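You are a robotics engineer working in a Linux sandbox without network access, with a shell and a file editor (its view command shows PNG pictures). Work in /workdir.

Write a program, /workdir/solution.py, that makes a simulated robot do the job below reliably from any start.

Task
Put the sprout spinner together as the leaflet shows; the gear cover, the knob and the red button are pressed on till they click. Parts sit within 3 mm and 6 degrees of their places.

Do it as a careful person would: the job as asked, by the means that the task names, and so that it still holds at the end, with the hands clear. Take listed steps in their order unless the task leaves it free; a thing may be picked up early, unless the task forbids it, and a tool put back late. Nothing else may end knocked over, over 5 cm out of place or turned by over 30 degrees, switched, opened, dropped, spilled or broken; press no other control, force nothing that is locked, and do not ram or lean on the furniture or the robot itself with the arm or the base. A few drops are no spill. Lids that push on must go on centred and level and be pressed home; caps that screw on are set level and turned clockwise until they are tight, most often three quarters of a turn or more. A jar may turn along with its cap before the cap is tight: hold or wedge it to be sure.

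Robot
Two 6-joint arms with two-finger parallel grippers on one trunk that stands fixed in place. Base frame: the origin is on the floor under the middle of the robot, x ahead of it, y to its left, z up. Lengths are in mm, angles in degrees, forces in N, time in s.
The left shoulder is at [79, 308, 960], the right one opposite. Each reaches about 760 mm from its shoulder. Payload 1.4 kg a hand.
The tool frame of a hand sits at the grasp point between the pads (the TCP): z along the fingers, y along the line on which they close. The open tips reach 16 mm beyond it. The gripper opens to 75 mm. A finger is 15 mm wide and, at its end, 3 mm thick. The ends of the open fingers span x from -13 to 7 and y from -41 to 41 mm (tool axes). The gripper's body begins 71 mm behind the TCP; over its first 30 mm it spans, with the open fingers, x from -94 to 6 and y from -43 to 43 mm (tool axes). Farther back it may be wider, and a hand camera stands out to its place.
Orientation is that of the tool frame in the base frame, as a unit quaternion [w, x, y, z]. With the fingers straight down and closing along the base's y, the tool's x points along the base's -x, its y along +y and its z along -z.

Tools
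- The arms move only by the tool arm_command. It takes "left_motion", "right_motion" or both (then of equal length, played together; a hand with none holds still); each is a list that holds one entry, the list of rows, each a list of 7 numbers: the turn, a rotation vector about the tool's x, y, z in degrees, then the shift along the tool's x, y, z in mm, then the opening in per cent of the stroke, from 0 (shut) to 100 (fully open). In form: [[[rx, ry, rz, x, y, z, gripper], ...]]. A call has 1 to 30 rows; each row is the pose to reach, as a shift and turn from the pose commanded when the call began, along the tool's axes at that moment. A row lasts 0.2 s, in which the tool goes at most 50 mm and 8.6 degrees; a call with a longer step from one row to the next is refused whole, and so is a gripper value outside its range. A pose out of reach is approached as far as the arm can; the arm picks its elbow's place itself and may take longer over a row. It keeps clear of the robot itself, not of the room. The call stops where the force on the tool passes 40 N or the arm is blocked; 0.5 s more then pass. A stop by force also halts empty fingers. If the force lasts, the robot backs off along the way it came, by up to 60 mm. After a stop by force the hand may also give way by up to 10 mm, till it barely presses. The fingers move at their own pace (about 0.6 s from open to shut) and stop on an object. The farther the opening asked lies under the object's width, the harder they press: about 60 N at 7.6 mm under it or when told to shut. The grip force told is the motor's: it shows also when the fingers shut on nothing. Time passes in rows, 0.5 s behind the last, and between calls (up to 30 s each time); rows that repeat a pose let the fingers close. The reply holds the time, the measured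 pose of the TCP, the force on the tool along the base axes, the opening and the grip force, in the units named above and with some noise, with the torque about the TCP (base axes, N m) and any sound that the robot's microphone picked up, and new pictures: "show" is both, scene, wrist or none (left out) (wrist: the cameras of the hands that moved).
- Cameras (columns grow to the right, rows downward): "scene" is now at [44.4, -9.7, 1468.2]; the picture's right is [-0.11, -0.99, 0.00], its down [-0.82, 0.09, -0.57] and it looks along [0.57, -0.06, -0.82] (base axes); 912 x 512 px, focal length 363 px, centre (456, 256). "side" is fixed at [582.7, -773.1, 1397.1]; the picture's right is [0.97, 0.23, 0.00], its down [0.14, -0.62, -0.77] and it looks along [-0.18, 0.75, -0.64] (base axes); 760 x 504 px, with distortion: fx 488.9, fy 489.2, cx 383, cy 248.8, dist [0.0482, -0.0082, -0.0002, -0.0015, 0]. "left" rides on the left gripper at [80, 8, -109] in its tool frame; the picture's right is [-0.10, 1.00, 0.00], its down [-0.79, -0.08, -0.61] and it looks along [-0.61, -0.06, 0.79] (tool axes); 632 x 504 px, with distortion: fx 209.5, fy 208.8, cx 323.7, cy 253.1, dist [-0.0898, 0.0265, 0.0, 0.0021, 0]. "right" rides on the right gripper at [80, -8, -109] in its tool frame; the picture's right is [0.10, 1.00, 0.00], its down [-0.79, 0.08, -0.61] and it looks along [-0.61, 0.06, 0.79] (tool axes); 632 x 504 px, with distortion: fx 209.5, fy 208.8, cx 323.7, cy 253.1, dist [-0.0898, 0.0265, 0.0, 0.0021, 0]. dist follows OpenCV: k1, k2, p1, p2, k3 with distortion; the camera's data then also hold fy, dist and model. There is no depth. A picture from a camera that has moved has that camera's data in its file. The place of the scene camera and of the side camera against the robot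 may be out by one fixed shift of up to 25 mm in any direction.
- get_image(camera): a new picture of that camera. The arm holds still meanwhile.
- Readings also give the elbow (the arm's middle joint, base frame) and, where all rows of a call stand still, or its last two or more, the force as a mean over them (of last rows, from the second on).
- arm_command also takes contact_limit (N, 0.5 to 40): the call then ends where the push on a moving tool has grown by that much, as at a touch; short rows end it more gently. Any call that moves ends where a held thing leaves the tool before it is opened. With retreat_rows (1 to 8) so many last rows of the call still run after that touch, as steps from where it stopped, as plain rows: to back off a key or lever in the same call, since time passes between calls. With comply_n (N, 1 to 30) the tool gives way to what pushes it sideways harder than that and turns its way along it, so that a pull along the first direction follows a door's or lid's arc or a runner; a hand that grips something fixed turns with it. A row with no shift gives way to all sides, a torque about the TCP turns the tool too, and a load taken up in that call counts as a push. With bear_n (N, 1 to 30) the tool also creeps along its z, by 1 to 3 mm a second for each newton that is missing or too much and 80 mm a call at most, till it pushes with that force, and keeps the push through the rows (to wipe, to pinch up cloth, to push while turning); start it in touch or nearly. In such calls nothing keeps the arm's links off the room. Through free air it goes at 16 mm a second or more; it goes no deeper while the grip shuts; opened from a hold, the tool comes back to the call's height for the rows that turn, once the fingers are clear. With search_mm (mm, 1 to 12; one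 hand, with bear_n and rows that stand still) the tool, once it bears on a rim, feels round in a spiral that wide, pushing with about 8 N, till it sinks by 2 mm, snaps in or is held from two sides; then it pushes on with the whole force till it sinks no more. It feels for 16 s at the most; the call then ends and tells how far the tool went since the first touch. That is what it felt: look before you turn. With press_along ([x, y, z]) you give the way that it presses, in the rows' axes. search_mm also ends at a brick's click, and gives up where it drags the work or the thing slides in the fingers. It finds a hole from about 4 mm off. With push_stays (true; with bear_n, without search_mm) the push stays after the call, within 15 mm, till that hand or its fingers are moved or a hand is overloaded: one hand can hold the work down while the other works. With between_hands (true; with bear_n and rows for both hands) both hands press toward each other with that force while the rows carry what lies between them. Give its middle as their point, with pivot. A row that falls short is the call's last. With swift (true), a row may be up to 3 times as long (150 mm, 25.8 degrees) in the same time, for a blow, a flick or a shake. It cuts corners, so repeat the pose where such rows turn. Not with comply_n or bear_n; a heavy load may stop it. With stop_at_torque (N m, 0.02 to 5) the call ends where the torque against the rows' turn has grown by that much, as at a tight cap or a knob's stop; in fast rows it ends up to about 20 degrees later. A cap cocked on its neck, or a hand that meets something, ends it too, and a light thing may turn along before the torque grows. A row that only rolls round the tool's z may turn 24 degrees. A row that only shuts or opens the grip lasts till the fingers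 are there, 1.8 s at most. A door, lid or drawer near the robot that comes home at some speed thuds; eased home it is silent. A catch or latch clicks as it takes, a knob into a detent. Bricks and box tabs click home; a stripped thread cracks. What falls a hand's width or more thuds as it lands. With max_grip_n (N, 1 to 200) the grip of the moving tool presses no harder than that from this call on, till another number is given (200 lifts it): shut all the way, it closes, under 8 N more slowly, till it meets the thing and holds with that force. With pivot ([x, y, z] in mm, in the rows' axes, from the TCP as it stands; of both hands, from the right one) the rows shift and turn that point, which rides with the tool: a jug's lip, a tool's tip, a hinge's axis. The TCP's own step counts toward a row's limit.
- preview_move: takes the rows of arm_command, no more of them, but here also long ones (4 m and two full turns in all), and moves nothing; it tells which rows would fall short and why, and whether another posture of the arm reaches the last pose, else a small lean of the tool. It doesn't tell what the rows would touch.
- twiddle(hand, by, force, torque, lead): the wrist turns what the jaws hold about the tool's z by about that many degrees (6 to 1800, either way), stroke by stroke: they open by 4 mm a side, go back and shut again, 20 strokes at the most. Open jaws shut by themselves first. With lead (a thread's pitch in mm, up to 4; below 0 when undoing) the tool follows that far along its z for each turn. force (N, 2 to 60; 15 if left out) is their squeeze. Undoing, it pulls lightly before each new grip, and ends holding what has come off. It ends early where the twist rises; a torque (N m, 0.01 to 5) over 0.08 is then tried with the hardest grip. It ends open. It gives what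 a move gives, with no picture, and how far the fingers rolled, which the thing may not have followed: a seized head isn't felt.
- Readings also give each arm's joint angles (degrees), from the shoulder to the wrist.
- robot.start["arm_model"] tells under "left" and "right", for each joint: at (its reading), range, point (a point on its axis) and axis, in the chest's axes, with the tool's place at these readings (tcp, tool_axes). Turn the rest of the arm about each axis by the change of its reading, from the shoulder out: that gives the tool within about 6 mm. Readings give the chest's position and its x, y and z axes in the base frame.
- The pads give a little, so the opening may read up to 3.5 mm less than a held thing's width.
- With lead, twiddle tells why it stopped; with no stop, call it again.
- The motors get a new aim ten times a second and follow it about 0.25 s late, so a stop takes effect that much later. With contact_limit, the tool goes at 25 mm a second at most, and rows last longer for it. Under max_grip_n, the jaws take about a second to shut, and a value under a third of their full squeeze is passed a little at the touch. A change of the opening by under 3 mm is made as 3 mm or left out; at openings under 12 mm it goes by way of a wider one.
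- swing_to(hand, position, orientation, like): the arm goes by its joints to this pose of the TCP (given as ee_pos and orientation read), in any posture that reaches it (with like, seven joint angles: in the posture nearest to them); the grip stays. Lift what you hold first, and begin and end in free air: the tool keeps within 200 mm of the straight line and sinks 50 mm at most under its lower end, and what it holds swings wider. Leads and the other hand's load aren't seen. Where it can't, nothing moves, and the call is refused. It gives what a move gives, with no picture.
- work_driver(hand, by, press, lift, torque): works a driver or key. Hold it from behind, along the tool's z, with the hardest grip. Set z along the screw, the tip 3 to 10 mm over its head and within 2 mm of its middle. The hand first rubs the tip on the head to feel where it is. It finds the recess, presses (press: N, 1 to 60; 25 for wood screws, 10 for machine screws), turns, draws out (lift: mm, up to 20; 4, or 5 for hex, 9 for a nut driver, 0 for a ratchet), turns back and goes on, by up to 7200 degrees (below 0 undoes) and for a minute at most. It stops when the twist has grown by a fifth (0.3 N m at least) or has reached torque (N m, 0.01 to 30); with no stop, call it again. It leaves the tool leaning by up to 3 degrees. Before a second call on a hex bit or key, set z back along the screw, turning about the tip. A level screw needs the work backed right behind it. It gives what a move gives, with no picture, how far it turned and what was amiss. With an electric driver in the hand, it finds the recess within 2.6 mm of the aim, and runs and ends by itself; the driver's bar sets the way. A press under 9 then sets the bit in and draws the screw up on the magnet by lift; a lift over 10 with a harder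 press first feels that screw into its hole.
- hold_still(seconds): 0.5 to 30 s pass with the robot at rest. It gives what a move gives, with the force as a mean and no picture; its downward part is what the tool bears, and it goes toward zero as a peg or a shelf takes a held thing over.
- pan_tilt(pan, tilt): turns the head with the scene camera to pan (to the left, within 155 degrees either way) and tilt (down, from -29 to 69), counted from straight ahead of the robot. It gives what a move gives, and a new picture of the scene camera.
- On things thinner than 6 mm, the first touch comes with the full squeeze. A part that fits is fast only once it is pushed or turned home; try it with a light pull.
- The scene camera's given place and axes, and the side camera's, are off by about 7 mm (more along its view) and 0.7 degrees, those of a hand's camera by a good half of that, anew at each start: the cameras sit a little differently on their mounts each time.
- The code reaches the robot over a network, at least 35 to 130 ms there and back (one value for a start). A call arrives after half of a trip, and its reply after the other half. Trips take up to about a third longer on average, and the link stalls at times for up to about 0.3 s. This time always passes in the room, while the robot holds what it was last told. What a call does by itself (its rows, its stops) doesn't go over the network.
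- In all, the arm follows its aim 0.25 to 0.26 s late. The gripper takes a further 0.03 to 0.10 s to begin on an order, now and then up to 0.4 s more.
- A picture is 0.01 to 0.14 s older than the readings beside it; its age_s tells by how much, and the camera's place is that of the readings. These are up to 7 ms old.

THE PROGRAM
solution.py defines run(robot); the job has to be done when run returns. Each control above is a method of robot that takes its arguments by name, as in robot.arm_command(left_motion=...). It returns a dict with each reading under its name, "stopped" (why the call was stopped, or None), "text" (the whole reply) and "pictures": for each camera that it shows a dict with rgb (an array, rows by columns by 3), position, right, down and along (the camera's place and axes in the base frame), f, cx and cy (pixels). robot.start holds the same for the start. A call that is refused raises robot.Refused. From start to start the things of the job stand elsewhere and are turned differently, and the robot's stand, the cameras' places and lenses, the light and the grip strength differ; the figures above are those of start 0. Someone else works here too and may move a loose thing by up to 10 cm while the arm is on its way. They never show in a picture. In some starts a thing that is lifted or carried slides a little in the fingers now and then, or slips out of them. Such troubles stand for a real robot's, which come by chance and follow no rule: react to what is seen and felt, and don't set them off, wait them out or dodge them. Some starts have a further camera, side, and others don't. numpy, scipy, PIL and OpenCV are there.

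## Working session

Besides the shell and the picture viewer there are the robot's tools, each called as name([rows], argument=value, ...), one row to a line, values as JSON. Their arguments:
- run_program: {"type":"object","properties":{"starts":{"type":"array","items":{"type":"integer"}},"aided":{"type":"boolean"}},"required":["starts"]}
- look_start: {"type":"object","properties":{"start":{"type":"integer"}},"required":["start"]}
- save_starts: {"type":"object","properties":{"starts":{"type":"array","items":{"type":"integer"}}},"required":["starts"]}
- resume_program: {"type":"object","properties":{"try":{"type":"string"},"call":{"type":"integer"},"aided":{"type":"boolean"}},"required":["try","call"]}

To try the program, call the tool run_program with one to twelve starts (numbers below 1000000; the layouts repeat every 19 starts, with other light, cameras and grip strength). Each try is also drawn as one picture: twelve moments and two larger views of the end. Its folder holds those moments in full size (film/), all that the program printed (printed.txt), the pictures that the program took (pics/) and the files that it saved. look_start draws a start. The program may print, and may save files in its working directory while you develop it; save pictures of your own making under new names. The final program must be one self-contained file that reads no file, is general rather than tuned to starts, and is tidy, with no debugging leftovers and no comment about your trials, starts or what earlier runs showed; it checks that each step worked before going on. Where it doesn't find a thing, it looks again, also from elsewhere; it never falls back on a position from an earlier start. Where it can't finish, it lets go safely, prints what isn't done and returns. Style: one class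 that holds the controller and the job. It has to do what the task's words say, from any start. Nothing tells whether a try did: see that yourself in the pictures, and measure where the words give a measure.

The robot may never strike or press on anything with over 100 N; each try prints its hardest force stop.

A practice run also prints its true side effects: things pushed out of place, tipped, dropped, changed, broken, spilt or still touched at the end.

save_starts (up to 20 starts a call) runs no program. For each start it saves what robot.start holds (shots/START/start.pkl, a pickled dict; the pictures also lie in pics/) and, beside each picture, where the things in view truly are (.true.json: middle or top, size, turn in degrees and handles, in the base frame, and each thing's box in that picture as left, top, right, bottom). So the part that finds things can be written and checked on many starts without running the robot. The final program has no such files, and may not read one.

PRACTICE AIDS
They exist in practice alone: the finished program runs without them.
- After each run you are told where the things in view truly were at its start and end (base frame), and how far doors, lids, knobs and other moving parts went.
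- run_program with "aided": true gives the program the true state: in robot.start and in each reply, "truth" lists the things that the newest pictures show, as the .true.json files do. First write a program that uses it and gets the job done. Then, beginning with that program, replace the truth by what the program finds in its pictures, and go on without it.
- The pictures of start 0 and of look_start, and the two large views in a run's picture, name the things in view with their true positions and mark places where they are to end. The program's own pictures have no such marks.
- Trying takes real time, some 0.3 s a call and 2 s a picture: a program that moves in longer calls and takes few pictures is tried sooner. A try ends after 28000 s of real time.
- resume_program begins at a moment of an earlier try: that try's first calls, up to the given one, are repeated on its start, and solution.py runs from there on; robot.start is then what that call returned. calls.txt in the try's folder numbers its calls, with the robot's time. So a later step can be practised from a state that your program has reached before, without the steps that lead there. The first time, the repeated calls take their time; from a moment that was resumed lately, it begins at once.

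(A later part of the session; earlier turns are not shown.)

```bash
cd /workdir; cat src/g_seeing.py src/h_planning.py
```

```text
    # ------------------------------------------------------------ seeing

    def shoot(self, camera):
        """A view from the last reply's picture, or a new one; its camera's pose stays in the filter for a while."""
        if camera not in (self.reply.get("pictures") or {}):
            self.reply = {**self.reply, "pictures": self.robot.get_image(camera=camera)["pictures"]}
        view = make_view(self.reply["pictures"].pop(camera))
        view.tints = tint_masks(view.image, self.white.setdefault(camera, white_level(view.image)))
        view.frame = self.views.pop(0).frame if len(self.views) == len(VIEWS) else VIEWS[len(self.views)]
        view.side, view.hand = camera, []
        self.attach(view.frame, None, like=camera + " camera")
        if camera in self.arms:
            tool, width = self.at(camera, camera + " camera"), self.arms[camera].width
            view.hand = [(self.fingers[s], tool @ shift(y=s * width / 2)) for s in (-1, 1)] + [(self.palm, tool)]
        self.views.append(view)
        return view

    def around(self, view, name):
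        """What else may stand before or behind a thing in a view."""
        others = [(self.parts[other].shape, self.at(other, view.frame)) for other in sorted(self.known - {name})]
        board = self.at("board", view.frame)
        return view.hand + others + [(self.ring, board)] + [(self.board, board)] * (name != "board")

    def match(self, view, name, extra=0.0, guess=None):
        """Fits a thing's edges to a view from where it is believed or guessed to be; None where too little of it shows."""
        shape = self.board if name == "board" else self.parts[name].shape
        prior, J = self.relative(name, view.frame)
        others, up = self.around(view, name), self.at(view.frame)[2, :3]
        distance, radius = norm(apply(prior, (shape.low + shape.high) / 2)), norm(shape.high - shape.low) / 3
        pixel, sight = distance / view.focal[0], twice(turn_onto(UP, prior[:3, 3]))
        tilt = 0.1 + 0.3 * pixel / radius / DEG
        floor = sight @ doubt(0.08 + 0.15 * pixel, 0.2 + 0.3 * pixel * distance / radius, tilt, tilt) @ sight.T
        spread = J @ self.P @ J.T + floor
        T, near = (prior, spread + extra) if guess is None else (guess, extra)
        middle = T
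        for search in (True, False):
            edges = expected_edges(view, shape, T, others, up)
            if edges.trust.sum() < 12 or edges.shown < 0.2:
                return None
            fit = fit_edges(view, edges, T, middle, near, search)
            T = fit.T
        soften = np.linalg.inv(np.eye(6) + fit.told @ floor)
        fit.told, fit.pull = soften @ fit.told, soften @ fit.pull
        fit.surprise = gap(T, prior) @ np.linalg.solve(spread, gap(T, prior))
        fit.cover = self.coverage(view, name, T, others)
        fit.good = fit.quality > 0.11 and fit.cover > 0.6
        return fit

    def coverage(self, view, name, T, others):
        """The share of a part's unhidden bulk at T that shows the part's colour."""
        if name == "board" or self.parts[name].tint == "white":
            return 1.0
        X = apply(T, self.parts[name].inner)
        X = X[in_picture(view, X)]
        for shape, at in others:
            Y = apply(inv(at), X - 3 * unit(X))
            X = X[np.isinf(first_hit(shape, Y, np.broadcast_to(inv(at)[:3, 3], Y.shape)))]
        mask = view.tints[self.parts[name].tint].astype(np.float32)
        return sample(mask, project(view, X)[None]).mean() if len(X) > 8 else 1.0

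    def track(self, view, name, slip=None):
        """Updates the belief from a view. slip is how far the thing may have moved unnoticed, in the room's axes."""
        fit = self.match(view, name)
        if slip is not None:
            camera = twice(self.at(view.frame))
            wide = self.match(view, name, camera.T @ slip @ camera)
            if wide and wide.good and wide.surprise > 16 and (not fit or wide.quality > 1.12 * fit.quality or fit.surprise > 16):
                parent = twice(self.at(self.nodes[name].parent))
                self.loosen(name, parent.T @ slip @ parent)
                fit, wide.surprise = wide, 0
        if fit and fit.good and fit.surprise < 30:
            self.absorb(name, view.frame, fit.T, fit.told, fit.pull)
            return fit
        return None

    def look(self, side, but=()):
        """A hand's picture, in which the board and the nearest large parts tell where that hand truly is."""
        view = self.shoot(side)
        large = [name for name in self.known if name not in but and name != self.arms[side].held
                 and self.parts[name].radius > 45 and self.nodes[name].parent == "board"]
        for name in ["board"] + sorted(large, key=lambda name: norm(self.at(name, view.frame)[:3, 3]))[:2]:
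            self.track(view, name)
        return view

    def calibrate_mount(self, side):
        """Finds where the camera sits on its hand from the outline of the fingers."""
        view = self.shoot(side)
        prior, J = self.relative(side, side + " camera")
        fit = fit_edges(view, finger_edges(self.arms[side].width), prior, prior, J @ self.P @ J.T)
        soften = np.linalg.inv(np.eye(6) + fit.told @ doubt(0.15, 0.4, 0.15, 0.1))
        if fit.quality > 0.4:
            self.absorb(side, side + " camera", fit.T, soften @ fit.told, soften @ fit.pull)
        return fit

    def find_board(self, view):
        prior, J = self.relative("board", view.frame)
        spread = J @ self.P @ J.T + doubt(2, 2, 0.2, 0.2)
        near = np.linalg.inv(np.linalg.inv(spread) + np.linalg.inv(doubt(6, 10, 1.2, 0.8)))
        fit = self.match(view, "board", near, fit_board(view, prior, spread))
        if fit and fit.quality > 0.25:
            self.absorb("board", view.frame, fit.T, fit.told, fit.pull)
            return True
        return False

    def free_mask(self, view, name):
        """The pixels of a part's colour; those that the fingers or another known thing may account for count less."""
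        part = self.parts[name]
        mask, free = view.tints[part.tint], np.ones(view.image.shape[:2], np.float32)
        bodies = [(0.6 * (self.parts[other].tint != part.tint), apply(self.at(other, view.frame), self.parts[other].hull))
                  for other in self.known - {name}]
        bodies += [(0.6 * (part.tint != "grey"), apply(T, shape.corners)) for shape, T in view.hand[:2]]
        for share, X in sorted(bodies, key=lambda body: -body[0]):
            if (X[:, 2] > 15).all():
                outline = cv2.convexHull(project(view, X).astype(np.int32))
                cv2.polylines(cv2.fillConvexPoly(free, outline, share), [outline], True, share, 3)
        return mask * free

    def spot(self, view, name, tried=()):
        """The likeliest place of a part on the table, in the board's frame, leaving out the places tried."""
        part = self.parts[name]
        places, score = patch_scores(view, self.free_mask(view, name), self.at("board", view.frame), *part.spot)
        for place in tried:
            score[norm(places[..., :2] - place[:2]) < part.spot[0] + 20] = -1
        return places.reshape(-1, 3)[score.argmax()] if score.max() > 0.12 else None

    def viewpoint(self, side, point, size, swing, slant):
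        """A free tool pose from which the camera sees a point well, about swing degrees off the arm's own heading."""
        radial, options = heading(point - self.arms[side].links[0][:3, 3]), []
        for turn in (-30, -15, 0, 15, 30):
            for pitch in range(0, 66, 8):
                for ahead in (25 + size, 50 + size, 85 + size, 140 + size):
                    T = aimed(point, radial + swing + turn, pitch) @ shift(-0.2 * size, 0, -ahead)
                    options.append(((turn / 15) ** 2 + ((pitch + 24 - slant) / 10) ** 2 + (ahead - size) / 15, T))
        costs, poses = map(np.array, zip(*options))
        order = np.argsort(costs)
        poses = poses[order][slack(self.arms[side], self.joints(side, poses[order])) > 3]
        for T in poses[self.room(side, poses, 75) > 14]:
            eye = apply(T, self.nodes[side + " camera"].value[:3, 3])
            line = point + np.outer(np.arange(size + 10, 150, 3), unit(eye - point))
            if self.distances(line, near=point).min() > min(size, 8):
                return T
        if not len(poses):
            raise Mishap("a place is out of sight")
        return poses[self.room(side, poses, 75).argmax()]

    def turn_right(self, views, name):
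        """Tells from teeth, squares, ears or holes how a part is turned about its own axis."""
        for shape, spins in self.parts[name].keys:
            sums = np.zeros((len(spins), 2))
            for view in views:
                T, others, up = self.at(name, view.frame), self.around(view, name), self.at(view.frame)[2, :3]
                blur = 1.6 if self.parts[name].tint == "white" else 0.7
                for k, spin in enumerate(spins):
                    edges = expected_edges(view, shape, T @ pose(rz(spin)), others, up, limit=160)
                    if len(edges.P):
                        sums[k] += edge_support(view, edges, T @ pose(rz(spin)), blur)
            scores = sums[:, 0] / (sums[:, 1] + 0.3 * sums[:, 1].mean() + 1)
            self.spin_scores = scores
            node = self.nodes[name]
            node.value = node.value @ pose(rz(spins[scores.argmax()]))
            if len(spins) != len(self.parts[name].keys[-1][1]) or len(self.parts[name].keys) == 1:
                self.refit(views, name, node.value, doubt(1, 1, 2, 2))

    def refit(self, views, name, T, covariance):
        """Fits a part to some views from a guess in the board's frame; gives the mean quality."""
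        self.P, self.nodes = self.belief[0].copy(), dict(self.belief[1])
        self.add(name, "board", T, covariance)
        fits = [self.track(view, name) for view in views]
        return sum(fit.quality * min(fit.cover / 0.85, 1) for fit in fits if fit) / len(views)

    def rest(self, name):
        """A part that stands about upright on the board or the table does so exactly."""
        T = self.at(name, "board")
        level = 0.0 if T[2, 3] > -BOARD[2] / 2 else -BOARD[2]
        if angle(T[:3, 2], UP) < 5 and abs(T[2, 3] - level) < 4:
            flat = pose(turn_onto(T[:3, 2], UP) @ T[:3, :3], (*T[:2, 3], level))
            self.assume(name, "board", flat, doubt(1e3, 0.3, 0.2, 1e3))

    def guesses(self, views, name, place):
        """Poses that a part near this place may have: as last seen, upright, or as the outline of its colour suggests."""
        part, normals, offsets = self.parts[name], [], []
        found = [self.at(name, "board")] if name in self.known else []
        if part.tint == "white":
            return found + [shift(*place)]
        for view in views:
            camera = self.at(view.frame, "board")
            planes = outline_planes(view, self.free_mask(view, name) > 0, apply(inv(camera), place + part.spot[1] * UP), part.radius)
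            if planes is None:
                return found
            normals.append(planes @ camera[:3, :3].T)
            offsets.append(normals[-1] @ camera[:3, 3])
        fits = fit_outlines(part, np.vstack(normals), np.concatenate(offsets))
        return found + [T for misfit, T in fits if misfit < 1.25 * fits[0][0] + 0.15 or T[2, 2] > 0.98]

    def identify(self, views, name, place):
        """Settles a part's pose from views of a place; False where it isn't there."""
        self.belief, part, trials = (self.P.copy(), dict(self.nodes)), self.parts[name], []
        for T in self.guesses(views, name, place):
            if part.tint == "white":
                self.add(name, "board", T, doubt(5, 1, 0.5, 1))
                self.turn_right(views, name)
                T = self.nodes[name].value
            quality = self.refit(views, name, T, doubt(2.5, 2.5, 5, 5) if part.tint != "white" else doubt(4, 1, 0.5, 3))
            T, afloat = self.nodes[name].value, self.distances(apply(self.at(name), part.cloud), (name,)).min()
            trials.append((quality * (1.25 if T[2, 2] > 0.98 else 1) / (1 + (afloat / 8) ** 2), quality, T))
        self.trials = trials
        merit, quality, T = max(trials, key=lambda trial: trial[0], default=(0, 0, None))
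        if merit < 0.1:
            self.P, self.nodes = self.belief
            return False
        self.add(name, "board", T, 0)
        if part.tint != "white":
            self.turn_right(views, name)
        self.refit(views, name, self.nodes[name].value, doubt(1.5, 1.5, 3, 2))
        self.rest(name)
        self.known.add(name)
        return True

    # ------------------------------------------------------------ planning

    def distances(self, X, without=(), near=None):
        """How far points in the room are from the table, the leaflet behind it and all known things."""
        Y = apply(inv(self.at("board")), X)
        beyond = np.maximum(abs(Y[..., :2]) - BOARD[:2], 0)
        room = np.where(beyond.any(-1), np.hypot(norm(beyond), np.maximum(Y[..., 2], 0)), Y[..., 2])
        room = np.minimum.reduce([room, Y[..., 2] + BOARD[2], 240 + np.maximum(Y[..., 2], 0) / 4 - Y[..., 0], 590 - abs(Y[..., 1])])
        bodies = [(self.parts[name].field, self.at(name)) for name in self.known if name not in without]
        for field, T in bodies + [(self.ring_field, self.at("board"))]:
            middle = apply(T, (field.low + field.high) / 2)
            if near is None or norm((middle - near)[:2]) > 20:
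                close = (abs(X - middle) < abs(T[:3, :3]) @ (field.high - field.low) / 2).all(-1)
                room[close] = np.minimum(room[close], value_at(field, apply(inv(T), X[close])))
        return room

    def room(self, side, poses, opening, without=()):
        """The least clearance of the hand, and of what it holds, at each tool pose."""
        cloud, held = hand_cloud(opening), self.arms[side].held
        if held:
            load = apply(self.at(held, side), self.parts[held].cloud)
            cloud = np.vstack([cloud, np.c_[load, np.zeros(len(load))]])
        least = [np.zeros(0)]
        for first in range(0, len(poses), 100):
            T = poses[first:first + 100]
            X = cloud[:, :3] @ T[:, :3, :3].transpose(0, 2, 1) + T[:, None, :3, 3]
            least.append((self.distances(X, (held, *without)) - cloud[:, 3]).min(1))
        return np.concatenate(least)

    def holds(self, name):
        """The grips on a part in which the hand stays clear of the part itself."""
        part = self.parts[name]
        if not hasattr(part, "sifted"):
            part.sifted, keep = True, np.ones(len(part.holds), bool)
            for k, hold in enumerate(part.holds):
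                if k == 0 or hold["opening"] != part.holds[k - 1]["opening"]:
                    cloud = hand_cloud(hold["opening"])
                keep[k] = (value_at(part.field, apply(hold["tool"], cloud[:, :3])) - cloud[:, 3]).min() > 0.9
            part.holds = part.holds[keep]
        return part.holds

    def reach_cost(self, side, poses):
        """The cost of tool poses by the arm's ease and the tool's slant; inf where it can't go straight down to them."""
        left = np.minimum(*(slack(self.arms[side], self.joints(side, raised(poses, h))) for h in (0, 40)))
        slant = np.arccos(np.clip(-poses[..., 2, 2], -1, 1)) / DEG
        return np.where(left > 1, (np.maximum(14 - left, 0) / 7) ** 2 + ((slant - 15) / 20) ** 2, np.inf)

    def room_cost(self, side, poses, opening, name):
        """The cost of tool poses by how narrow they are; inf where the hand would touch something on its way down."""
        low, high = (self.room(side, raised(poses, h), opening, (name,)) for h in (0, 14))
        return np.where((low > 0.4) & (high > 3), (np.maximum(2 - low, 0) / 1.5) ** 2 + (np.maximum(9 - high, 0) / 4) ** 2, np.inf)

    def plan(self, name, goals, sides=SIDES):
        """The cheapest way to take a part as it lies and set it at one of the goals, (pose in the room, cost)."""
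        holds, T, best = self.holds(name), self.at(name), None
        poses, costs = map(np.array, zip(*goals))
        for side in sides:
            take = holds["cost"] + self.reach_cost(side, T @ holds["tool"])
            for opening in set(holds["opening"]):
                some = np.isfinite(take) & (holds["opening"] == opening)
                take[some] += self.room_cost(side, T @ holds["tool"][some], opening, name)
            fit = np.nonzero(np.isfinite(take))[0]
            ends = poses @ holds["tool"][fit, None]
            total = take[fit, None] + costs + self.reach_cost(side, ends)
            order = np.argsort(total, axis=None)[:min(np.isfinite(total).sum(), 1500)]
            for first in range(0, len(order), 60):
                rows, columns = np.unravel_index(order[first:first + 60], total.shape)
                if best and total[rows[0], columns[0]] > best.cost:
                    break
                for width in set(holds["width"][fit[rows]]):
                    i, j = (index[holds["width"][fit[rows]] == width] for index in (rows, columns))
                    cost = total[i, j] + self.room_cost(side, ends[i, j], width + 8, name)
                    k = cost.argmin()
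                    if cost[k] < (best.cost if best else np.inf):
                        best = Record(cost=cost[k], side=side, hold=holds[fit[i[k]]], goal=poses[j[k]])
        return best

    def seats(self, name):
        """The poses in the room at which a part sits right, each with a cost for differing from the leaflet."""
        place = SEATS[name]
        T = self.at(place.on) @ place.T
        if name == "plate":
            spins = [(spin, 4.0 * (spin % 90 > 0)) for spin in range(0, 360, 15)]
        elif name == "lid":
            spins = [(0, 0.0), (180, 0.0)]
        elif name == "small gear":
            T[:2, 3] = self.at("plate")[:2, 3]
            spins = [(heading(self.at("plate", "lid")[:, 0]) + spin, 0.0) for spin in range(0, 360, 90)]
        elif name == "large gear":
            meshing = LARGE_PITCH * (np.arange(22) - heading(self.at("small gear", "lid")[:, 0]) / SMALL_PITCH)
            spins = [(spin, (wrap(spin, 90) / 4) ** 2) for spin in meshing]
        elif name == "crank":
            square = heading(self.at("large gear", "lid")[:, 0])
            spins = [(spin, abs(wrap(square + spin - 180)) / 4) for spin in range(0, 360, 90)]
        else:
            spins = [(spin, 0.0) for spin in range(0, 360, 360 if self.parts[name].symmetry else 15)]
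        return [(T @ pose(rz(spin)), cost) for spin, cost in spins]

    def free_spots(self, name, border, margin, without=()):
        """Places on the board, in the room's frame, with a margin around a part however it is turned."""
        x, y = np.meshgrid(np.arange(border - BOARD[0], BOARD[0] - border, 12), np.arange(border - BOARD[1], BOARD[1] - border, 12))
        spots, part = apply(self.at("board"), np.c_[x.ravel(), y.ravel(), 0 * x.ravel()]), self.parts[name]
        radius = 68 if name == "bowl" else norm(part.cloud[:, :2] - part.centre[:2]).max()
        room = norm(spots - apply(self.at("board"), RING.at)) - 14
        for other in self.known - {name, *without}:
            cloud = apply(self.at(other), self.parts[other].cloud[::3])
            room = np.minimum(room, norm(spots[:, None, :2] - cloud[:, :2]).min(1))
        return spots[room > radius + margin]

    def arm_distances(self, spots):
        return np.array([norm(spots[..., :2] - arm.links[0][:2, 3]) for arm in self.arms.values()])

    def plan_detour(self, name, goals, avoid=None):
        """A place and turn on the board for a part, from which one of the goals can be reached."""
        part, holds, T = self.parts[name], self.holds(name), self.at(name)
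        spots = self.free_spots(name, 40 if part.radius < 60 else 66, 18)
        if avoid is not None:
            spots = spots[norm((spots - avoid)[:, :2]) > 125 + part.radius]
        reach, here = self.arm_distances(spots), norm((spots - T[:3, 3])[:, :2])
        chosen = {ease.argmin() for r in (*reach, reach.max(0)) for far in (340, 420) for ease in (abs(r - far) + 0.3 * here,)}
        mids = np.array([pose(rz(spin), spots[k]) @ shift(*-part.centre[:2]) for k in chosen for spin in range(0, 360, 15)])
        onward = np.full(len(mids), np.inf if goals else 0.0)
        for side in SIDES if goals else ():
            poses, costs = map(np.array, zip(*goals[:1 if not part.symmetry else None]))
            ends = poses @ holds["tool"][:, None]
            total = holds["cost"][:, None] + costs + self.reach_cost(side, ends)
            i, j = np.unravel_index(np.argsort(total, axis=None)[:min(np.isfinite(total).sum(), 240)], total.shape)
            cost = total[i, j] + self.room_cost(side, ends[i, j], holds["width"].max() + 8, name)
            if len(cost):
                onward = np.minimum(onward, (cost + self.reach_cost(side, mids[:, None] @ holds["tool"][i])).min(1))
        far = norm(mids[:, :2, 3] - T[:2, 3]) / 300
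        options = [(mid, cost) for mid, cost in zip(mids, onward + far) if np.isfinite(cost)]
        return self.plan(name, options) if options else None
```

```bash
cd /workdir; cat src/i_job.py; cat viz.py chk.py lib0.py solution.py
```

```text
    # ------------------------------------------------------------ finding the parts

    def get_ready(self):
        """Calibrates cameras and arms on the board, and notes where everything lies."""
        self.add("board", None, shift(520, 0, 750), doubt(90, 50, 0.01, 7))
        for side in SIDES:
            self.park(side, show="wrist")
            self.calibrate_mount(side)
            self.grip(side, 45, show="wrist")
            self.calibrate_mount(side)
            self.arms[side].opening = 75
        for pan, tilt in ((0, 56), (0, 66), (20, 50), (-20, 50)):
            self.read(self.robot.pan_tilt(pan=pan, tilt=tilt))
            self.add("scene camera", None, make_view(self.reply["pictures"]["scene"]).told, doubt(16, 16, 0.8, 0.8))
            scene = self.shoot("scene")
            if self.find_board(scene):
                break
        else:
            raise Mishap("the board is not in sight")
        places = {}
        for name in sorted(self.parts, key=lambda name: -self.parts[name].spot[0]):
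            place = self.spot(scene, name)
            if place is not None:
                places[name] = place
                self.add(name, "board", shift(*place) @ shift(*-self.parts[name].centre[:2]), doubt(6, 6, 5, 5))
                self.known.add(name)
        for side, sign in SIDES.items():
            views, board = [], self.at("board")
            for x, y, z, yaw, pitch in ((-170, 330, 200, -5, 10), (-120, 260, 140, 20, 14), (-110, 110, 150, -30, 12)):
                self.travel(side, aimed(apply(board, (x, sign * y, z)), sign * yaw, pitch), show="wrist")
                views.append(self.shoot(side))
                self.find_board(views[-1])
            for name, place in places.items():
                if (place[1] > 0) == (sign > 0) and self.parts[name].radius > 30:
                    self.identify(views, name, place)
            self.park(side)

    def side_for(self, point):
        return list(self.arms)[self.arm_distances(point).argmin()]

    def clear_other(self, side):
        self.park(next(other for other in SIDES if other != side))

    def examine(self, name, place):
        """Looks at a place on the table from two sides; True where the part is found there."""
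        part, views = self.parts[name], []
        point = apply(self.at("board"), place + part.centre[2] * UP)
        side = self.side_for(point)
        self.clear_other(side)
        self.arms[side].opening = 75
        for swing, slant in ((30, 35), (-30, 58 if name == "small gear" else 45)):
            self.travel(side, self.viewpoint(side, point, 0.75 * part.radius, swing * SIDES[side], slant), show="wrist")
            views.append(self.look(side, but=(name,)))
        return self.identify(views, name, place)

    def find(self, name):
        """Finds a loose part where it was last seen, or else anywhere on the table."""
        if name in self.known:
            if self.examine(name, apply(self.at(name, "board"), self.parts[name].centre) * (1, 1, 0)):
                return
            self.known.discard(name)
        tried = []
        for _ in range(4):
            for side in SIDES:
                self.park(side)
            place = self.spot(self.shoot("scene"), name, tried)
            if place is None:
                break
            if self.examine(name, place):
                return
            tried.append(place)
        raise Mishap(f"the {name} is not to be seen")

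    # ------------------------------------------------------------ handling a part

    def lower(self, side, depth, pace, **options):
        """Goes straight down by depth; gives how far the tool has stayed behind."""
        before = self.at(side)[2, 3]
        self.glide(side, -depth * UP, pace, **options)
        return depth - (before - self.at(side)[2, 3])

    def see_load(self, side, view):
        name = self.arms[side].held
        if not self.track(view, name, doubt(2.5, 2.5, 5, 4)):
            raise Mishap(f"the {name} is not in the hand as it should be")

    def take(self, name, plan):
        side, hold, arm = plan.side, plan.hold, self.arms[plan.side]
        self.clear_other(side)
        arm.opening = hold["opening"]
        self.travel(side, raised(self.at(name) @ hold["tool"], 26), show="wrist")
        if not self.track(self.look(side, but=(name,)), name, doubt(4, 0.3, 1, 4)):
            raise Mishap(f"the {name} is no longer where it was")
        self.settle(side, raised(self.at(name) @ hold["tool"], 15), PAD, 0.8)
        self.track(self.shoot(side), name)
        goal = self.at(name) @ hold["tool"]
        if self.miss(side, raised(goal, 15), PAD) > 1.5:
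            self.settle(side, raised(goal, 15), PAD, 0.8)
        if self.lower(side, self.at(side)[2, 3] - goal[2, 3], 3) > 3:
            raise Mishap(f"the fingers met something on their way to the {name}")
        self.attach(name, side)
        before = self.at(side)
        self.grip(side, 0, show="wrist")
        arm.held = name
        if not -4.5 < arm.width - hold["width"] < 3:
            raise Mishap(f"the fingers did not close on the {name}")
        self.loosen(name, np.diag([0.4, 2, 0.3, 1.5 * DEG, 1 * DEG, 2 * DEG]) ** 2)
        axes = twice(hold["tool"])
        self.assume(side, name, hold["tool"], axes @ np.diag([1e3, 0.4, 1e3, 3 * DEG, 1e3, 1e3]) ** 2 @ axes.T)
        self.see_load(side, self.shoot(side))
        self.glide(side, 22 * UP, 5, show="wrist")
        self.loosen(name, doubt(0.15, 0.15, 0.7, 0.7))
        self.see_load(side, self.shoot(side))

    def tool_for(self, side, T, height):
        """The tool pose at which the held part is this high over T."""
        return raised(T, height) @ self.at(side, self.arms[side].held)

    def let_go(self, side, parent):
        arm = self.arms[side]
        name, arm.held = arm.held, None
        self.attach(name, parent)
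        self.grip(side, min(max(arm.width + 9, 14), 75))
        self.glide(side, 30 * UP, 6)

    def set_down(self, side, goal):
        """Puts the held part on the board."""
        name = self.arms[side].held
        self.travel(side, self.tool_for(side, goal, 14), show="wrist")
        self.see_load(side, self.look(side))
        self.settle(side, self.tool_for(side, goal, 7), PAD, 2.0)
        self.lower(side, self.at(name)[2, 3] - goal[2, 3] + 1.5, 2.5)
        self.let_go(side, "board")
        self.loosen(name, doubt(1.5, 1.5, 3, 3))
        self.rest(name)

    def see_stack(self, view):
        """Tracks what is already put together; the number of its parts that show."""
        return sum(bool(self.track(view, name)) for name in ["bowl", *self.placed][-5:][::-1] if name not in ("basket", "plate")
                   or "lid" not in self.placed)

    def insert(self, side, planned):
        """Lines the held part up over its seat and lowers it there."""
        arm = self.arms[side]
        name, place = arm.held, SEATS[arm.held]

        def seat_now():
            return max((T for T, _ in self.seats(name)), key=lambda T: T[:3, 0] @ planned[:3, 0])

        def look_both():
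            view = self.look(side, but=("bowl",))
            self.see_stack(view)
            self.see_load(side, view)

        self.travel(side, self.tool_for(side, seat_now(), place.entry + 16), show="wrist")
        look_both()
        for attempt in range(5):
            for _ in range(3):
                point = self.at(name, side)[:3, 3]
                self.settle(side, self.tool_for(side, seat_now(), place.entry + 4), point, 0.3)
                look_both()
                if self.miss(side, self.tool_for(side, seat_now(), 0), point) < 0.5:
                    break
            behind = self.lower(side, self.height(name) - max(place.entry - 5, 0), 1.5)
            if behind < 2:
                behind = self.lower(side, self.height(name) + 2.5, 2, show="wrist")
                if self.height(name) < 2.5 + 2 * place.click:
                    break
            self.loosen("bowl", doubt(0.7, 0.01, 0.01, 0.5))
            self.glide(side, (place.entry + 6 + behind - self.height(name)) * UP, 3)
        else:
            raise Mishap(f"the {name} does not go onto its seat")
        if place.click:
            self.push(side, 26)
        self.glide(side, max(behind - 1, 0.1) * UP, 2)
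        self.loosen("bowl", doubt(1, 0.01, 0.01, 1))
        self.let_go(side, place.on)
        self.add(name, place.on, inv(self.at(place.on)) @ seat_now(), doubt(0.3, 0.3, 0.3, 2))

    def height(self, name):
        """How high a part is over its seat."""
        return (self.at(name, SEATS[name].on) - SEATS[name].T)[2, 3]

    def check_seated(self, side, name):
        self.arms[side].opening = 75
        point = apply(self.at(name), self.parts[name].centre)
        self.travel(side, self.viewpoint(side, point, max(0.7 * self.parts[name].radius, 25), 0, 45), show="wrist")
        view = self.look(side, but=("bowl",))
        self.see_stack(view)
        fit = self.track(view, name, doubt(3, 3, 4, 4))
        T = self.at(name, SEATS[name].on)
        return bool(fit) and norm(T[:3, 3] - SEATS[name].T[:3, 3]) < 2.5 and angle(T[:3, 2], UP) < 4

    # ------------------------------------------------------------ the steps

    def recover(self):
        for side, arm in self.arms.items():
            if arm.held:
                name, arm.held = arm.held, None
                self.attach(name, "board")
                self.grip(side, min(arm.width + 12, 75))
                self.glide(side, 40 * UP, 6)

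    def move(self, name, plan):
        if plan is None:
            raise Mishap(f"no way to take the {name}")
        self.take(name, plan)
        self.set_down(plan.side, plan.goal)

    def bring_bowl(self):
        """Stands the bowl where both arms can work on it from above."""
        for _ in range(8):
            try:
                self.find("bowl")
                if self.arm_distances(self.at("bowl")[:3, 3]).max() < 532:
                    return
                light = [name for name in self.known if self.parts[name].radius < 60]
                spots = self.free_spots("bowl", 58, 8, without=light)
                blocked = {name: np.array([norm((apply(self.at(name), self.parts[name].cloud) - spot)[:, :2]).min() < 100
                                           for spot in spots]) for name in light}
                reach = self.arm_distances(spots).max(0)
                edge = apply(inv(self.at("board")), spots)[:, 0] < 65 - BOARD[0]
                best = (np.maximum(reach - 490, 0) ** 2 / 400 + 1.5 * edge + 2 * sum(blocked.values())).argmin()
                for name in light:
                    if blocked[name][best]:
                        self.find(name)
                        self.move(name, self.plan_detour(name, [], avoid=spots[best]))
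                goals = [(pose(rz(spin), spots[best]), abs(wrap(spin, 90)) / 30) for spin in range(0, 360, 15)]
                self.move("bowl", self.plan("bowl", goals) or self.plan_detour("bowl", goals))
            except Mishap as mishap:
                print(mishap)
                self.recover()

    def fit(self, name):
        for _ in range(6):
            try:
                self.find(name)
                goals = self.seats(name)
                plan = self.plan(name, goals)
                if plan is None or plan.cost > 9:
                    detour = self.plan_detour(name, goals)
                    if plan is None or detour and detour.cost + 4 < plan.cost:
                        self.move(name, detour)
                        continue
                self.take(name, plan)
                self.insert(plan.side, plan.goal)
                if self.check_seated(plan.side, name):
                    self.placed.append(name)
                    return True
                print(f"the {name} does not sit right")
                return False
            except Mishap as mishap:
                print(mishap)
                if any(arm.held for arm in self.arms.values()):
                    return False
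                self.recover()
        return False

    def run(self):
        self.get_ready()
        self.bring_bowl()
        for name in SEATS:
            if not self.fit(name):
                print(f"not done: the {name}")
                break
        self.recover()
        for side in SIDES:
            self.park(side)


def run(robot):
    Assembler(robot).run()
from dev import *
from lib0 import save,grid,gam
def overlay(view,items,z=2,crop=None,g=.7):
    "items: (P in cam frame, colour)"
    im=gam(np.clip(view.image,0,255),g); o=np.zeros(2)
    if crop is not None:
        x0,y0,x1,y1=[int(c) for c in crop]; im=cv2.getRectSubPix(im,(x1-x0,y1-y0),((x0+x1-1)/2,(y0+y1-1)/2)); o=np.array([x0,y0])
    im=cv2.resize(im,None,fx=z,fy=z,interpolation=cv2.INTER_CUBIC)
    for X,c in items:
        X=X[X[:,2]>10]
        for u in (project(view,X)-o+.5)*z-.5:
            if 0<=u[0]<im.shape[1]-1 and 0<=u[1]<im.shape[0]-1: cv2.circle(im,(int(u[0]*16),int(u[1]*16)),10,c,-1,cv2.LINE_AA,4)
    return im
def edges_of(A,view,name,T=None):
    T=A.at(name,view.frame) if T is None else T
    shape=A.board if name=='board' else A.parts[name].shape
    e=expected_edges(view,shape,T,A.around(view,name),A.at(view.frame)[2,:3]); return apply(T,e.P)
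def show(A,view,names=None,z=1.5,crop=None):
    names=names or ['board',*A.known]
    return overlay(view,[(edges_of(A,view,n),(255,0,255) if n=='board' else (0,255,255)) for n in names],z,crop)
def near(A,view,name,n=320,T=None,m=1.25):
    T=A.at(name,view.frame) if T is None else T; p=A.parts[name]; c=apply(T,p.centre); u=project(view,c); r=int(max(m*p.radius*view.focal[0]/c[2],14))
    im=overlay(view,[(edges_of(A,view,name,T),(255,0,255))],n/(2*r),(int(u[0])-r,int(u[1])-r,int(u[0])+r,int(u[1])+r))
    return cv2.resize(im,(n,n))[::-1,::-1].copy() if view.hand else cv2.resize(im,(n,n))
def text(im,s,y=14): 
    im=np.ascontiguousarray(im); cv2.putText(im,str(s),(3,y),0,.45,(0,0,0),3); cv2.putText(im,str(s),(3,y),0,.45,(255,255,0),1); return im
_P=make_parts(); core.make_parts=lambda:_P
def masks(v):
    im=np.zeros(v.image.shape,np.uint8)
    for k,c in dict(white=(255,255,255),grey=(90,90,200),wood=(140,90,40),green=(0,200,0),yellow=(255,230,0),red=(255,0,0)).items(): im[v.tints[k]]=c
    return im
def scene_of(folder):
    R=list(records(folder)); A=Assembler(Record(start=R[0][2])); A.read(R[5][2]);  A.add("scene camera", None, make_view(A.reply["pictures"]["scene"]).told, doubt(16, 16, 0.8, 0.8))
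    A.add('board',None,shift(520,0,750),doubt(90,50,.01,7)); v=A.shoot('scene'); A.find_board(v); return A,v
def snaps(folder):
    f=open(folder+'/snaps.pkl','rb')
    while True:
        try: yield pickle.load(f)
        except EOFError: return
class Run:
    "a recorded try: restore the assembler at a snapshot"
    def __init__(s,folder): s.R=list(records(folder)); s.S=list(snaps(folder)); s.A=Assembler(Record(start=s.R[0][2])); s.s=int(folder.split('start')[1].strip('/'))%19
    def restore(s,snap):
        for k,v in copy.deepcopy(snap['state']).items(): setattr(s.A,k,v)
        return s.A
    def view(s,n,cam):
        sn=[x for x in s.S if x['tag']=='view' and x['n']==n and x['camera']==cam][-1]; A=s.restore(sn)
        A.reply={'pictures':dict(s.R[n][2]['pictures'])}; A.views=[]; keep=dict(A.nodes),A.P.copy(); v=A.shoot(cam); A.nodes,A.P=keep; v.frame=sn['frame']; v.n=n; return v
    def idents(s,name=None):
        for sn in s.S:
            if sn['tag']=='identify' and name in(None,sn['name']):
                vs=[s.view(n,c) for n,c,f in sn['views']]; s.restore(sn); yield sn,vs
"compare IDENT lines with truth"
import sys,re,glob; from lib0 import *
N={'bowl':'spinner bowl','basket':'spinner basket','plate':'drive plate','lid':'spinner lid','small gear':'small gear','large gear':'large gear','gear cover':'gear cover','crank':'spinner crank','knob':'crank knob','button':'brake button'}
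for f in sorted(glob.glob(f'runs/{sys.argv[1]}_start*'),key=lambda f:int(f.split('start')[1])):
    s=int(f.split('start')[1])%19; T=truth(s); print('--',s); B=None
    for l in open(f+'/log.txt'):
        m=re.search(r'board \w+ True \((\S+) (\S+) (\S+)',l)
        if m: B=np.array(m.groups(),float)
        m=re.match(r' *(\d+) IDENT (.*?) (True|False) (?:\((\S+) (\S+) (\S+) y(\S+) t(\S+)\))?.*trials (.*)',l)
        if m:
            n,name,ok=m.groups()[:3]; t=T[N[name]]
            if ok=='True':
                x,y,z,yaw,tilt=map(float,m.groups()[3:8]); off={'crank':21}.get(name,0)
                e=np.array([x+off*np.cos(np.radians(yaw)),y+off*np.sin(np.radians(yaw))])-B[:2]-(np.array(t['centre'][:2])-BC[s])
                print(n,name,'e',e.round(),'z %.0f t %.0f'%(z-B[2],tilt),'dyaw %.0f'%((yaw-t['yaw']+180)%360-180) if 'yaw' in t else yaw,m.group(9).replace("'",''))
            else: print(n,name,'FALSE',m.group(9))
        if '>>>' in l: print(l.strip()[:150])
import pickle, json, numpy as np, cv2
def load(s): return pickle.load(open(f'/workdir/shots/{s}/start.pkl','rb'))
def truth(s):
    T={}
    import glob
    for f in glob.glob(f'/workdir/shots/{s}/pics/*.true.json'):
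        for t in json.load(open(f))['things']: T[t['name']]=t
    return T
def save(n,rgb): cv2.imwrite(n,np.ascontiguousarray(rgb[...,::-1]))
def camK(p):
    return np.array([[p['f'],0,p['cx']],[0,p.get('fy',p['f']),p['cy']],[0,0,1.]]), np.array(p.get('dist',np.zeros(5)),float)
def camR(p): return np.array([p['right'],p['down'],p['along']],float)
def proj(p,X):
    K,D=camK(p); Xc=(np.array(X,float).reshape(-1,3)-p['position'])@camR(p).T
    return cv2.projectPoints(Xc,np.zeros(3),np.zeros(3),K,D)[0].reshape(-1,2)
def ortho(p,c,ex,ey,w,h,s):
    u,v=np.meshgrid((np.arange(w)-w/2)*s,(np.arange(h)-h/2)*s)
    X=np.array(c)+u[...,None]*np.array(ex)+v[...,None]*np.array(ey)
    m=proj(p,X).reshape(h,w,2).astype(np.float32)
    return cv2.remap(p['rgb'],m[...,0],m[...,1],cv2.INTER_CUBIC)
def virt(p,c,half,n=400):
    "undistorted view looking at c, upright"
    z=np.array(c,float)-p['position']; z/=np.linalg.norm(z); x=-np.array(p['right']); x=x-z*(x@z); x/=np.linalg.norm(x); y=np.cross(z,x)
    return ortho(p,c,x,y,n,n,2*half/n)
def grid(ims,n):
    ims=list(ims)
    while len(ims)%n: ims.append(ims[0]*0)
    return np.vstack([np.hstack(ims[i:i+n]) for i in range(0,len(ims),n)])
def gam(im,g=.7): return (255*(im/255.)**g).astype(np.uint8)
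BC={0:(574,-30),1:(524,-30),2:(474,-30),3:(524,20),4:(574,-30),5:(521,-46),6:(524,-30),7:(524,20),8:(574,20),9:(524,-80),10:(574,20),11:(574,20),12:(524,-80),13:(574,20),14:(471,64),15:(474,20),16:(474,-30),17:(574,20),18:(476,49)}
import sys; sys.path.insert(0,'/workdir')
import dev
def job(A):
    A.get_ready()
    for name in sorted(A.parts,key=lambda n:-A.at(n)[1,3] if n in A.known else 0):
        try: A.find(name)
        except dev.Mishap as m: A.say(m)
def run(robot): dev.go(robot,job)
```

```bash
cd /workdir; cat t19.py | head -50; ls runs; ls runs/009_start12; ls start0/pics
```

```text
from viz import *; from lib0 import *
def ab(px): l=np.log(px+.06); return np.r_[np.median(l[:,0]-l[:,1]),np.median(l[:,1]-l[:,2]),np.median(px.mean(1))].round(2)
for s in (2,8,12,15,17,18):
    r=Run(f'runs/009_start{s}'); A=r.A; T=truth(s)
    for n,cam,name in ((5,'scene','plate'),(7,'left','plate'),(8,'left','plate'),(11,'right','crank')):
        v=r.view(n,cam); r.restore([x for x in r.S if x['tag']=='view' and x['n']==n][0]); A.track(v,'board') or A.find_board(v); B=A.at('board',v.frame); W=A.white[cam]
        def at(P): return sample(v.image,project(v,apply(B,P))[None])[0]/W
        c=np.r_[np.array(T[NAMES[name]]['centre'][:2])-BC[s],T[NAMES[name]]['centre'][2]-756+1]
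        g=at(c+np.c_[np.random.randn(200,2)*(20 if name=='plate' else 3),np.zeros(200)]); y=-1 if cam=='right' else 1
        tb=at(np.c_[np.random.uniform(-140,140,200),y*np.random.uniform(440,560,200),np.full(200,-16)])
        print(s,cam,W.round(),'this',ab(white_level(v.image)[None]/W),'wood',ab(v.image[tidy(v.tints['wood'],5)>0]/W),'table',ab(tb),name,ab(g))
002_start2
003_start2
004_start2
005_start18
006_start2
006_start4
006_start7
007_start2
007_start7
008_start0
008_start1
008_start10
008_start11
008_start2
008_start3
008_start4
008_start5
008_start6
008_start7
008_start8
008_start9
009_start12
009_start15
009_start17
009_start18
009_start2
009_start8
calls.pkl
calls.txt
film
film.png
log.txt
pics
printed.txt
snaps.pkl
solution.py
000_left.json
000_left.png
000_right.json
000_right.png
000_scene.json
000_scene.png
000_side.json
000_side.png
```

View /workdir/start0/pics/000_scene.png

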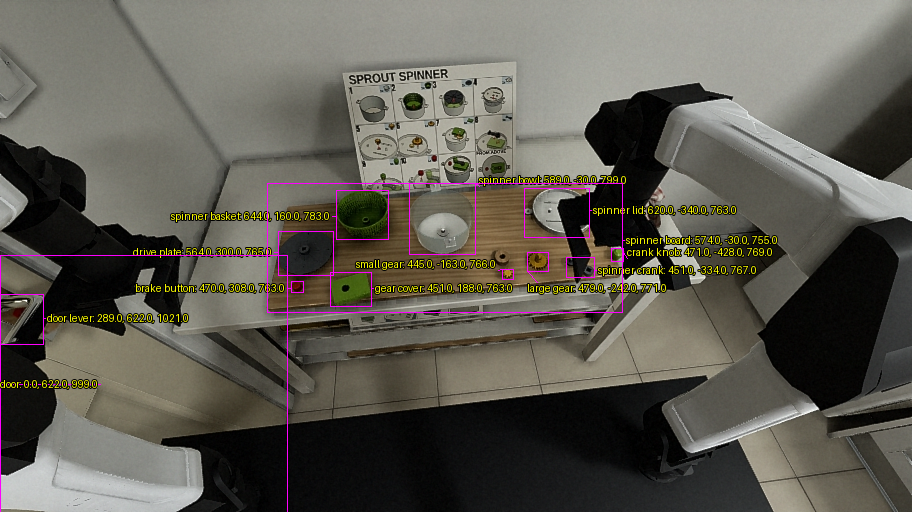

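```bash
cd /workdir; python t19.py 2>&1 | cut -c1-200; cat t16.py
```

```text
2 scene [151. 154. 150.] this [0. 0. 1.] wood [0.2  0.33 0.52] table [-0.    0.04  0.74] plate [-0.06 -0.06  0.25]
2 left [208. 219. 213.] this [-0.01  0.01  0.75] wood [0.19 0.32 0.46] table [-0.    0.04  0.59] plate [-0.05 -0.05  0.21]
2 left [208. 219. 213.] this [-0.01  0.02  0.8 ] wood [0.19 0.32 0.47] table [0.2  0.35 0.48] plate [-0.06 -0.04  0.22]
2 right [166. 170. 167.] this [0.   0.02 0.99] wood [0.19 0.33 0.53] table [0.01 0.04 0.76] crank [-0.06 -0.07  0.36]
8 scene [179. 181. 184.] this [0. 0. 1.] wood [0.19 0.3  0.57] table [0.   0.03 0.8 ] plate [-0.05 -0.08  0.31]
8 left [169. 170. 170.] this [-0.01  0.01  0.74] wood [0.19 0.31 0.47] table [0.   0.02 0.6 ] plate [-0.05 -0.08  0.24]
8 left [169. 170. 170.] this [0.   0.   0.79] wood [0.2  0.32 0.42] table [ 0.   -0.2   0.05] plate [ 0.   -0.2   0.05]
8 right [199. 201. 206.] this [0.   0.01 1.01] wood [0.19 0.29 0.61] table [0.02 0.02 0.7 ] crank [-0.04 -0.08  0.34]
12 scene [154. 145. 129.] this [0. 0. 1.] wood [0.21 0.36 0.46] table [0.01 0.05 0.78] plate [-0.01  0.    0.2 ]
12 left [161. 153. 137.] this [0.   0.03 0.84] wood [0.21 0.35 0.48] table [0.02 0.06 0.61] plate [-0.01  0.    0.22]
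12 left [161. 153. 137.] this [0.   0.02 0.9 ] wood [0.22 0.4  0.39] table [0.27 0.58 0.19] plate [0.27 0.58 0.19]
12 right [164. 157. 142.] this [0.01 0.03 1.01] wood [0.21 0.35 0.56] table [0.06 0.07 0.67] crank [0.06 0.1  0.16]
15 scene [205. 196. 191.] this [0. 0. 1.] wood [0.2  0.31 0.55] table [0.02 0.03 0.74] plate [0.02 0.04 0.71]
15 left [240. 231. 220.] this [0.01 0.02 0.8 ] wood [0.21 0.33 0.48] table [0.02 0.04 0.69] plate [0.04 0.04 0.12]
15 left [240. 231. 220.] this [0.01 0.02 0.85] wood [0.22 0.33 0.48] table [0.2  0.31 0.48] plate [0.2  0.31 0.37]
15 right [225. 214. 205.] this [0.   0.01 0.85] wood [0.2  0.32 0.5 ] table [0.09 0.08 0.51] crank [ 0.   -0.04  0.26]
17 scene [150. 150. 140.] this [0. 0. 1.] wood [0.2  0.34 0.52] table [0.01 0.05 0.68] plate [-0.04 -0.03  0.22]
17 left [174. 169. 156.] this [-0.01  0.02  0.77] wood [0.2  0.35 0.46] table [0.01 0.05 0.54] plate [-0.03 -0.01  0.17]
17 left [174. 169. 156.] this [0.   0.01 0.87] wood [0.21 0.36 0.44] table [ 0.01 -0.    0.13] plate [ 0.01 -0.    0.13]
17 right [175. 174. 161.] this [0.   0.01 0.95] wood [0.2  0.33 0.55] table [0.04 0.06 0.55] crank [-0.    0.08  0.09]
18 scene [150. 141. 131.] this [0. 0. 1.] wood [0.21 0.35 0.5 ] table [0.01 0.04 0.74] plate [-0.02 -0.03  0.18]
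18 left [175. 167. 156.] this [0.   0.02 0.82] wood [0.21 0.35 0.48] table [0.01 0.04 0.76] plate [-0.02 -0.02  0.18]
18 left [175. 167. 156.] this [0.01 0.02 0.83] wood [0.22 0.36 0.44] table [-0.02 -0.03  0.23] plate [-0.02 -0.03  0.23]
18 right [167. 161. 150.] this [0.01 0.01 0.9 ] wood [0.22 0.35 0.48] table [0.02 0.03 0.75] crank [-0.01 -0.03  0.31]
from viz import *; from lib0 import *
for s in range(12):
    R=list(records(f'runs/008_start{s}')); A=Assembler(Record(start=R[0][2])); A.read(R[5][2]);  A.add("scene camera", None, make_view(A.reply["pictures"]["scene"]).told, doubt(16, 16, 0.8, 0.8))
    T=truth(s); A.add('board',None,shift(520,0,750),doubt(90,50,.01,7)); v=A.shoot('scene'); t=time.time(); ok=A.find_board(v); B=A.at('board')
    out=[s]; c=np.array(BC[s])
    for name in sorted(A.parts,key=lambda n:-A.parts[n].spot[0]-sum(A.parts[n].spot[2:])/2):
        sc=patch_scores(v,A.free_mask(v,name),A.at('board',v.frame),*A.parts[name].spot)
        p=A.spot(v,name)
        if p is None: out.append(name+':None'); continue
        second=sc[1][norm(sc[0]-p)>A.parts[name].spot[0]+40].max()
        A.add(name,'board',shift(*p)@shift(*-A.parts[name].centre[:2]),0); A.known.add(name); e=norm(p[:2]-(np.array(T[NAMES[name]]['centre'][:2])-c))
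        out.append('%s:%.0f(%.0f/%.0f)'%(name[:3],e,100*sc[1].max(),100*second))
    print(*out)
```

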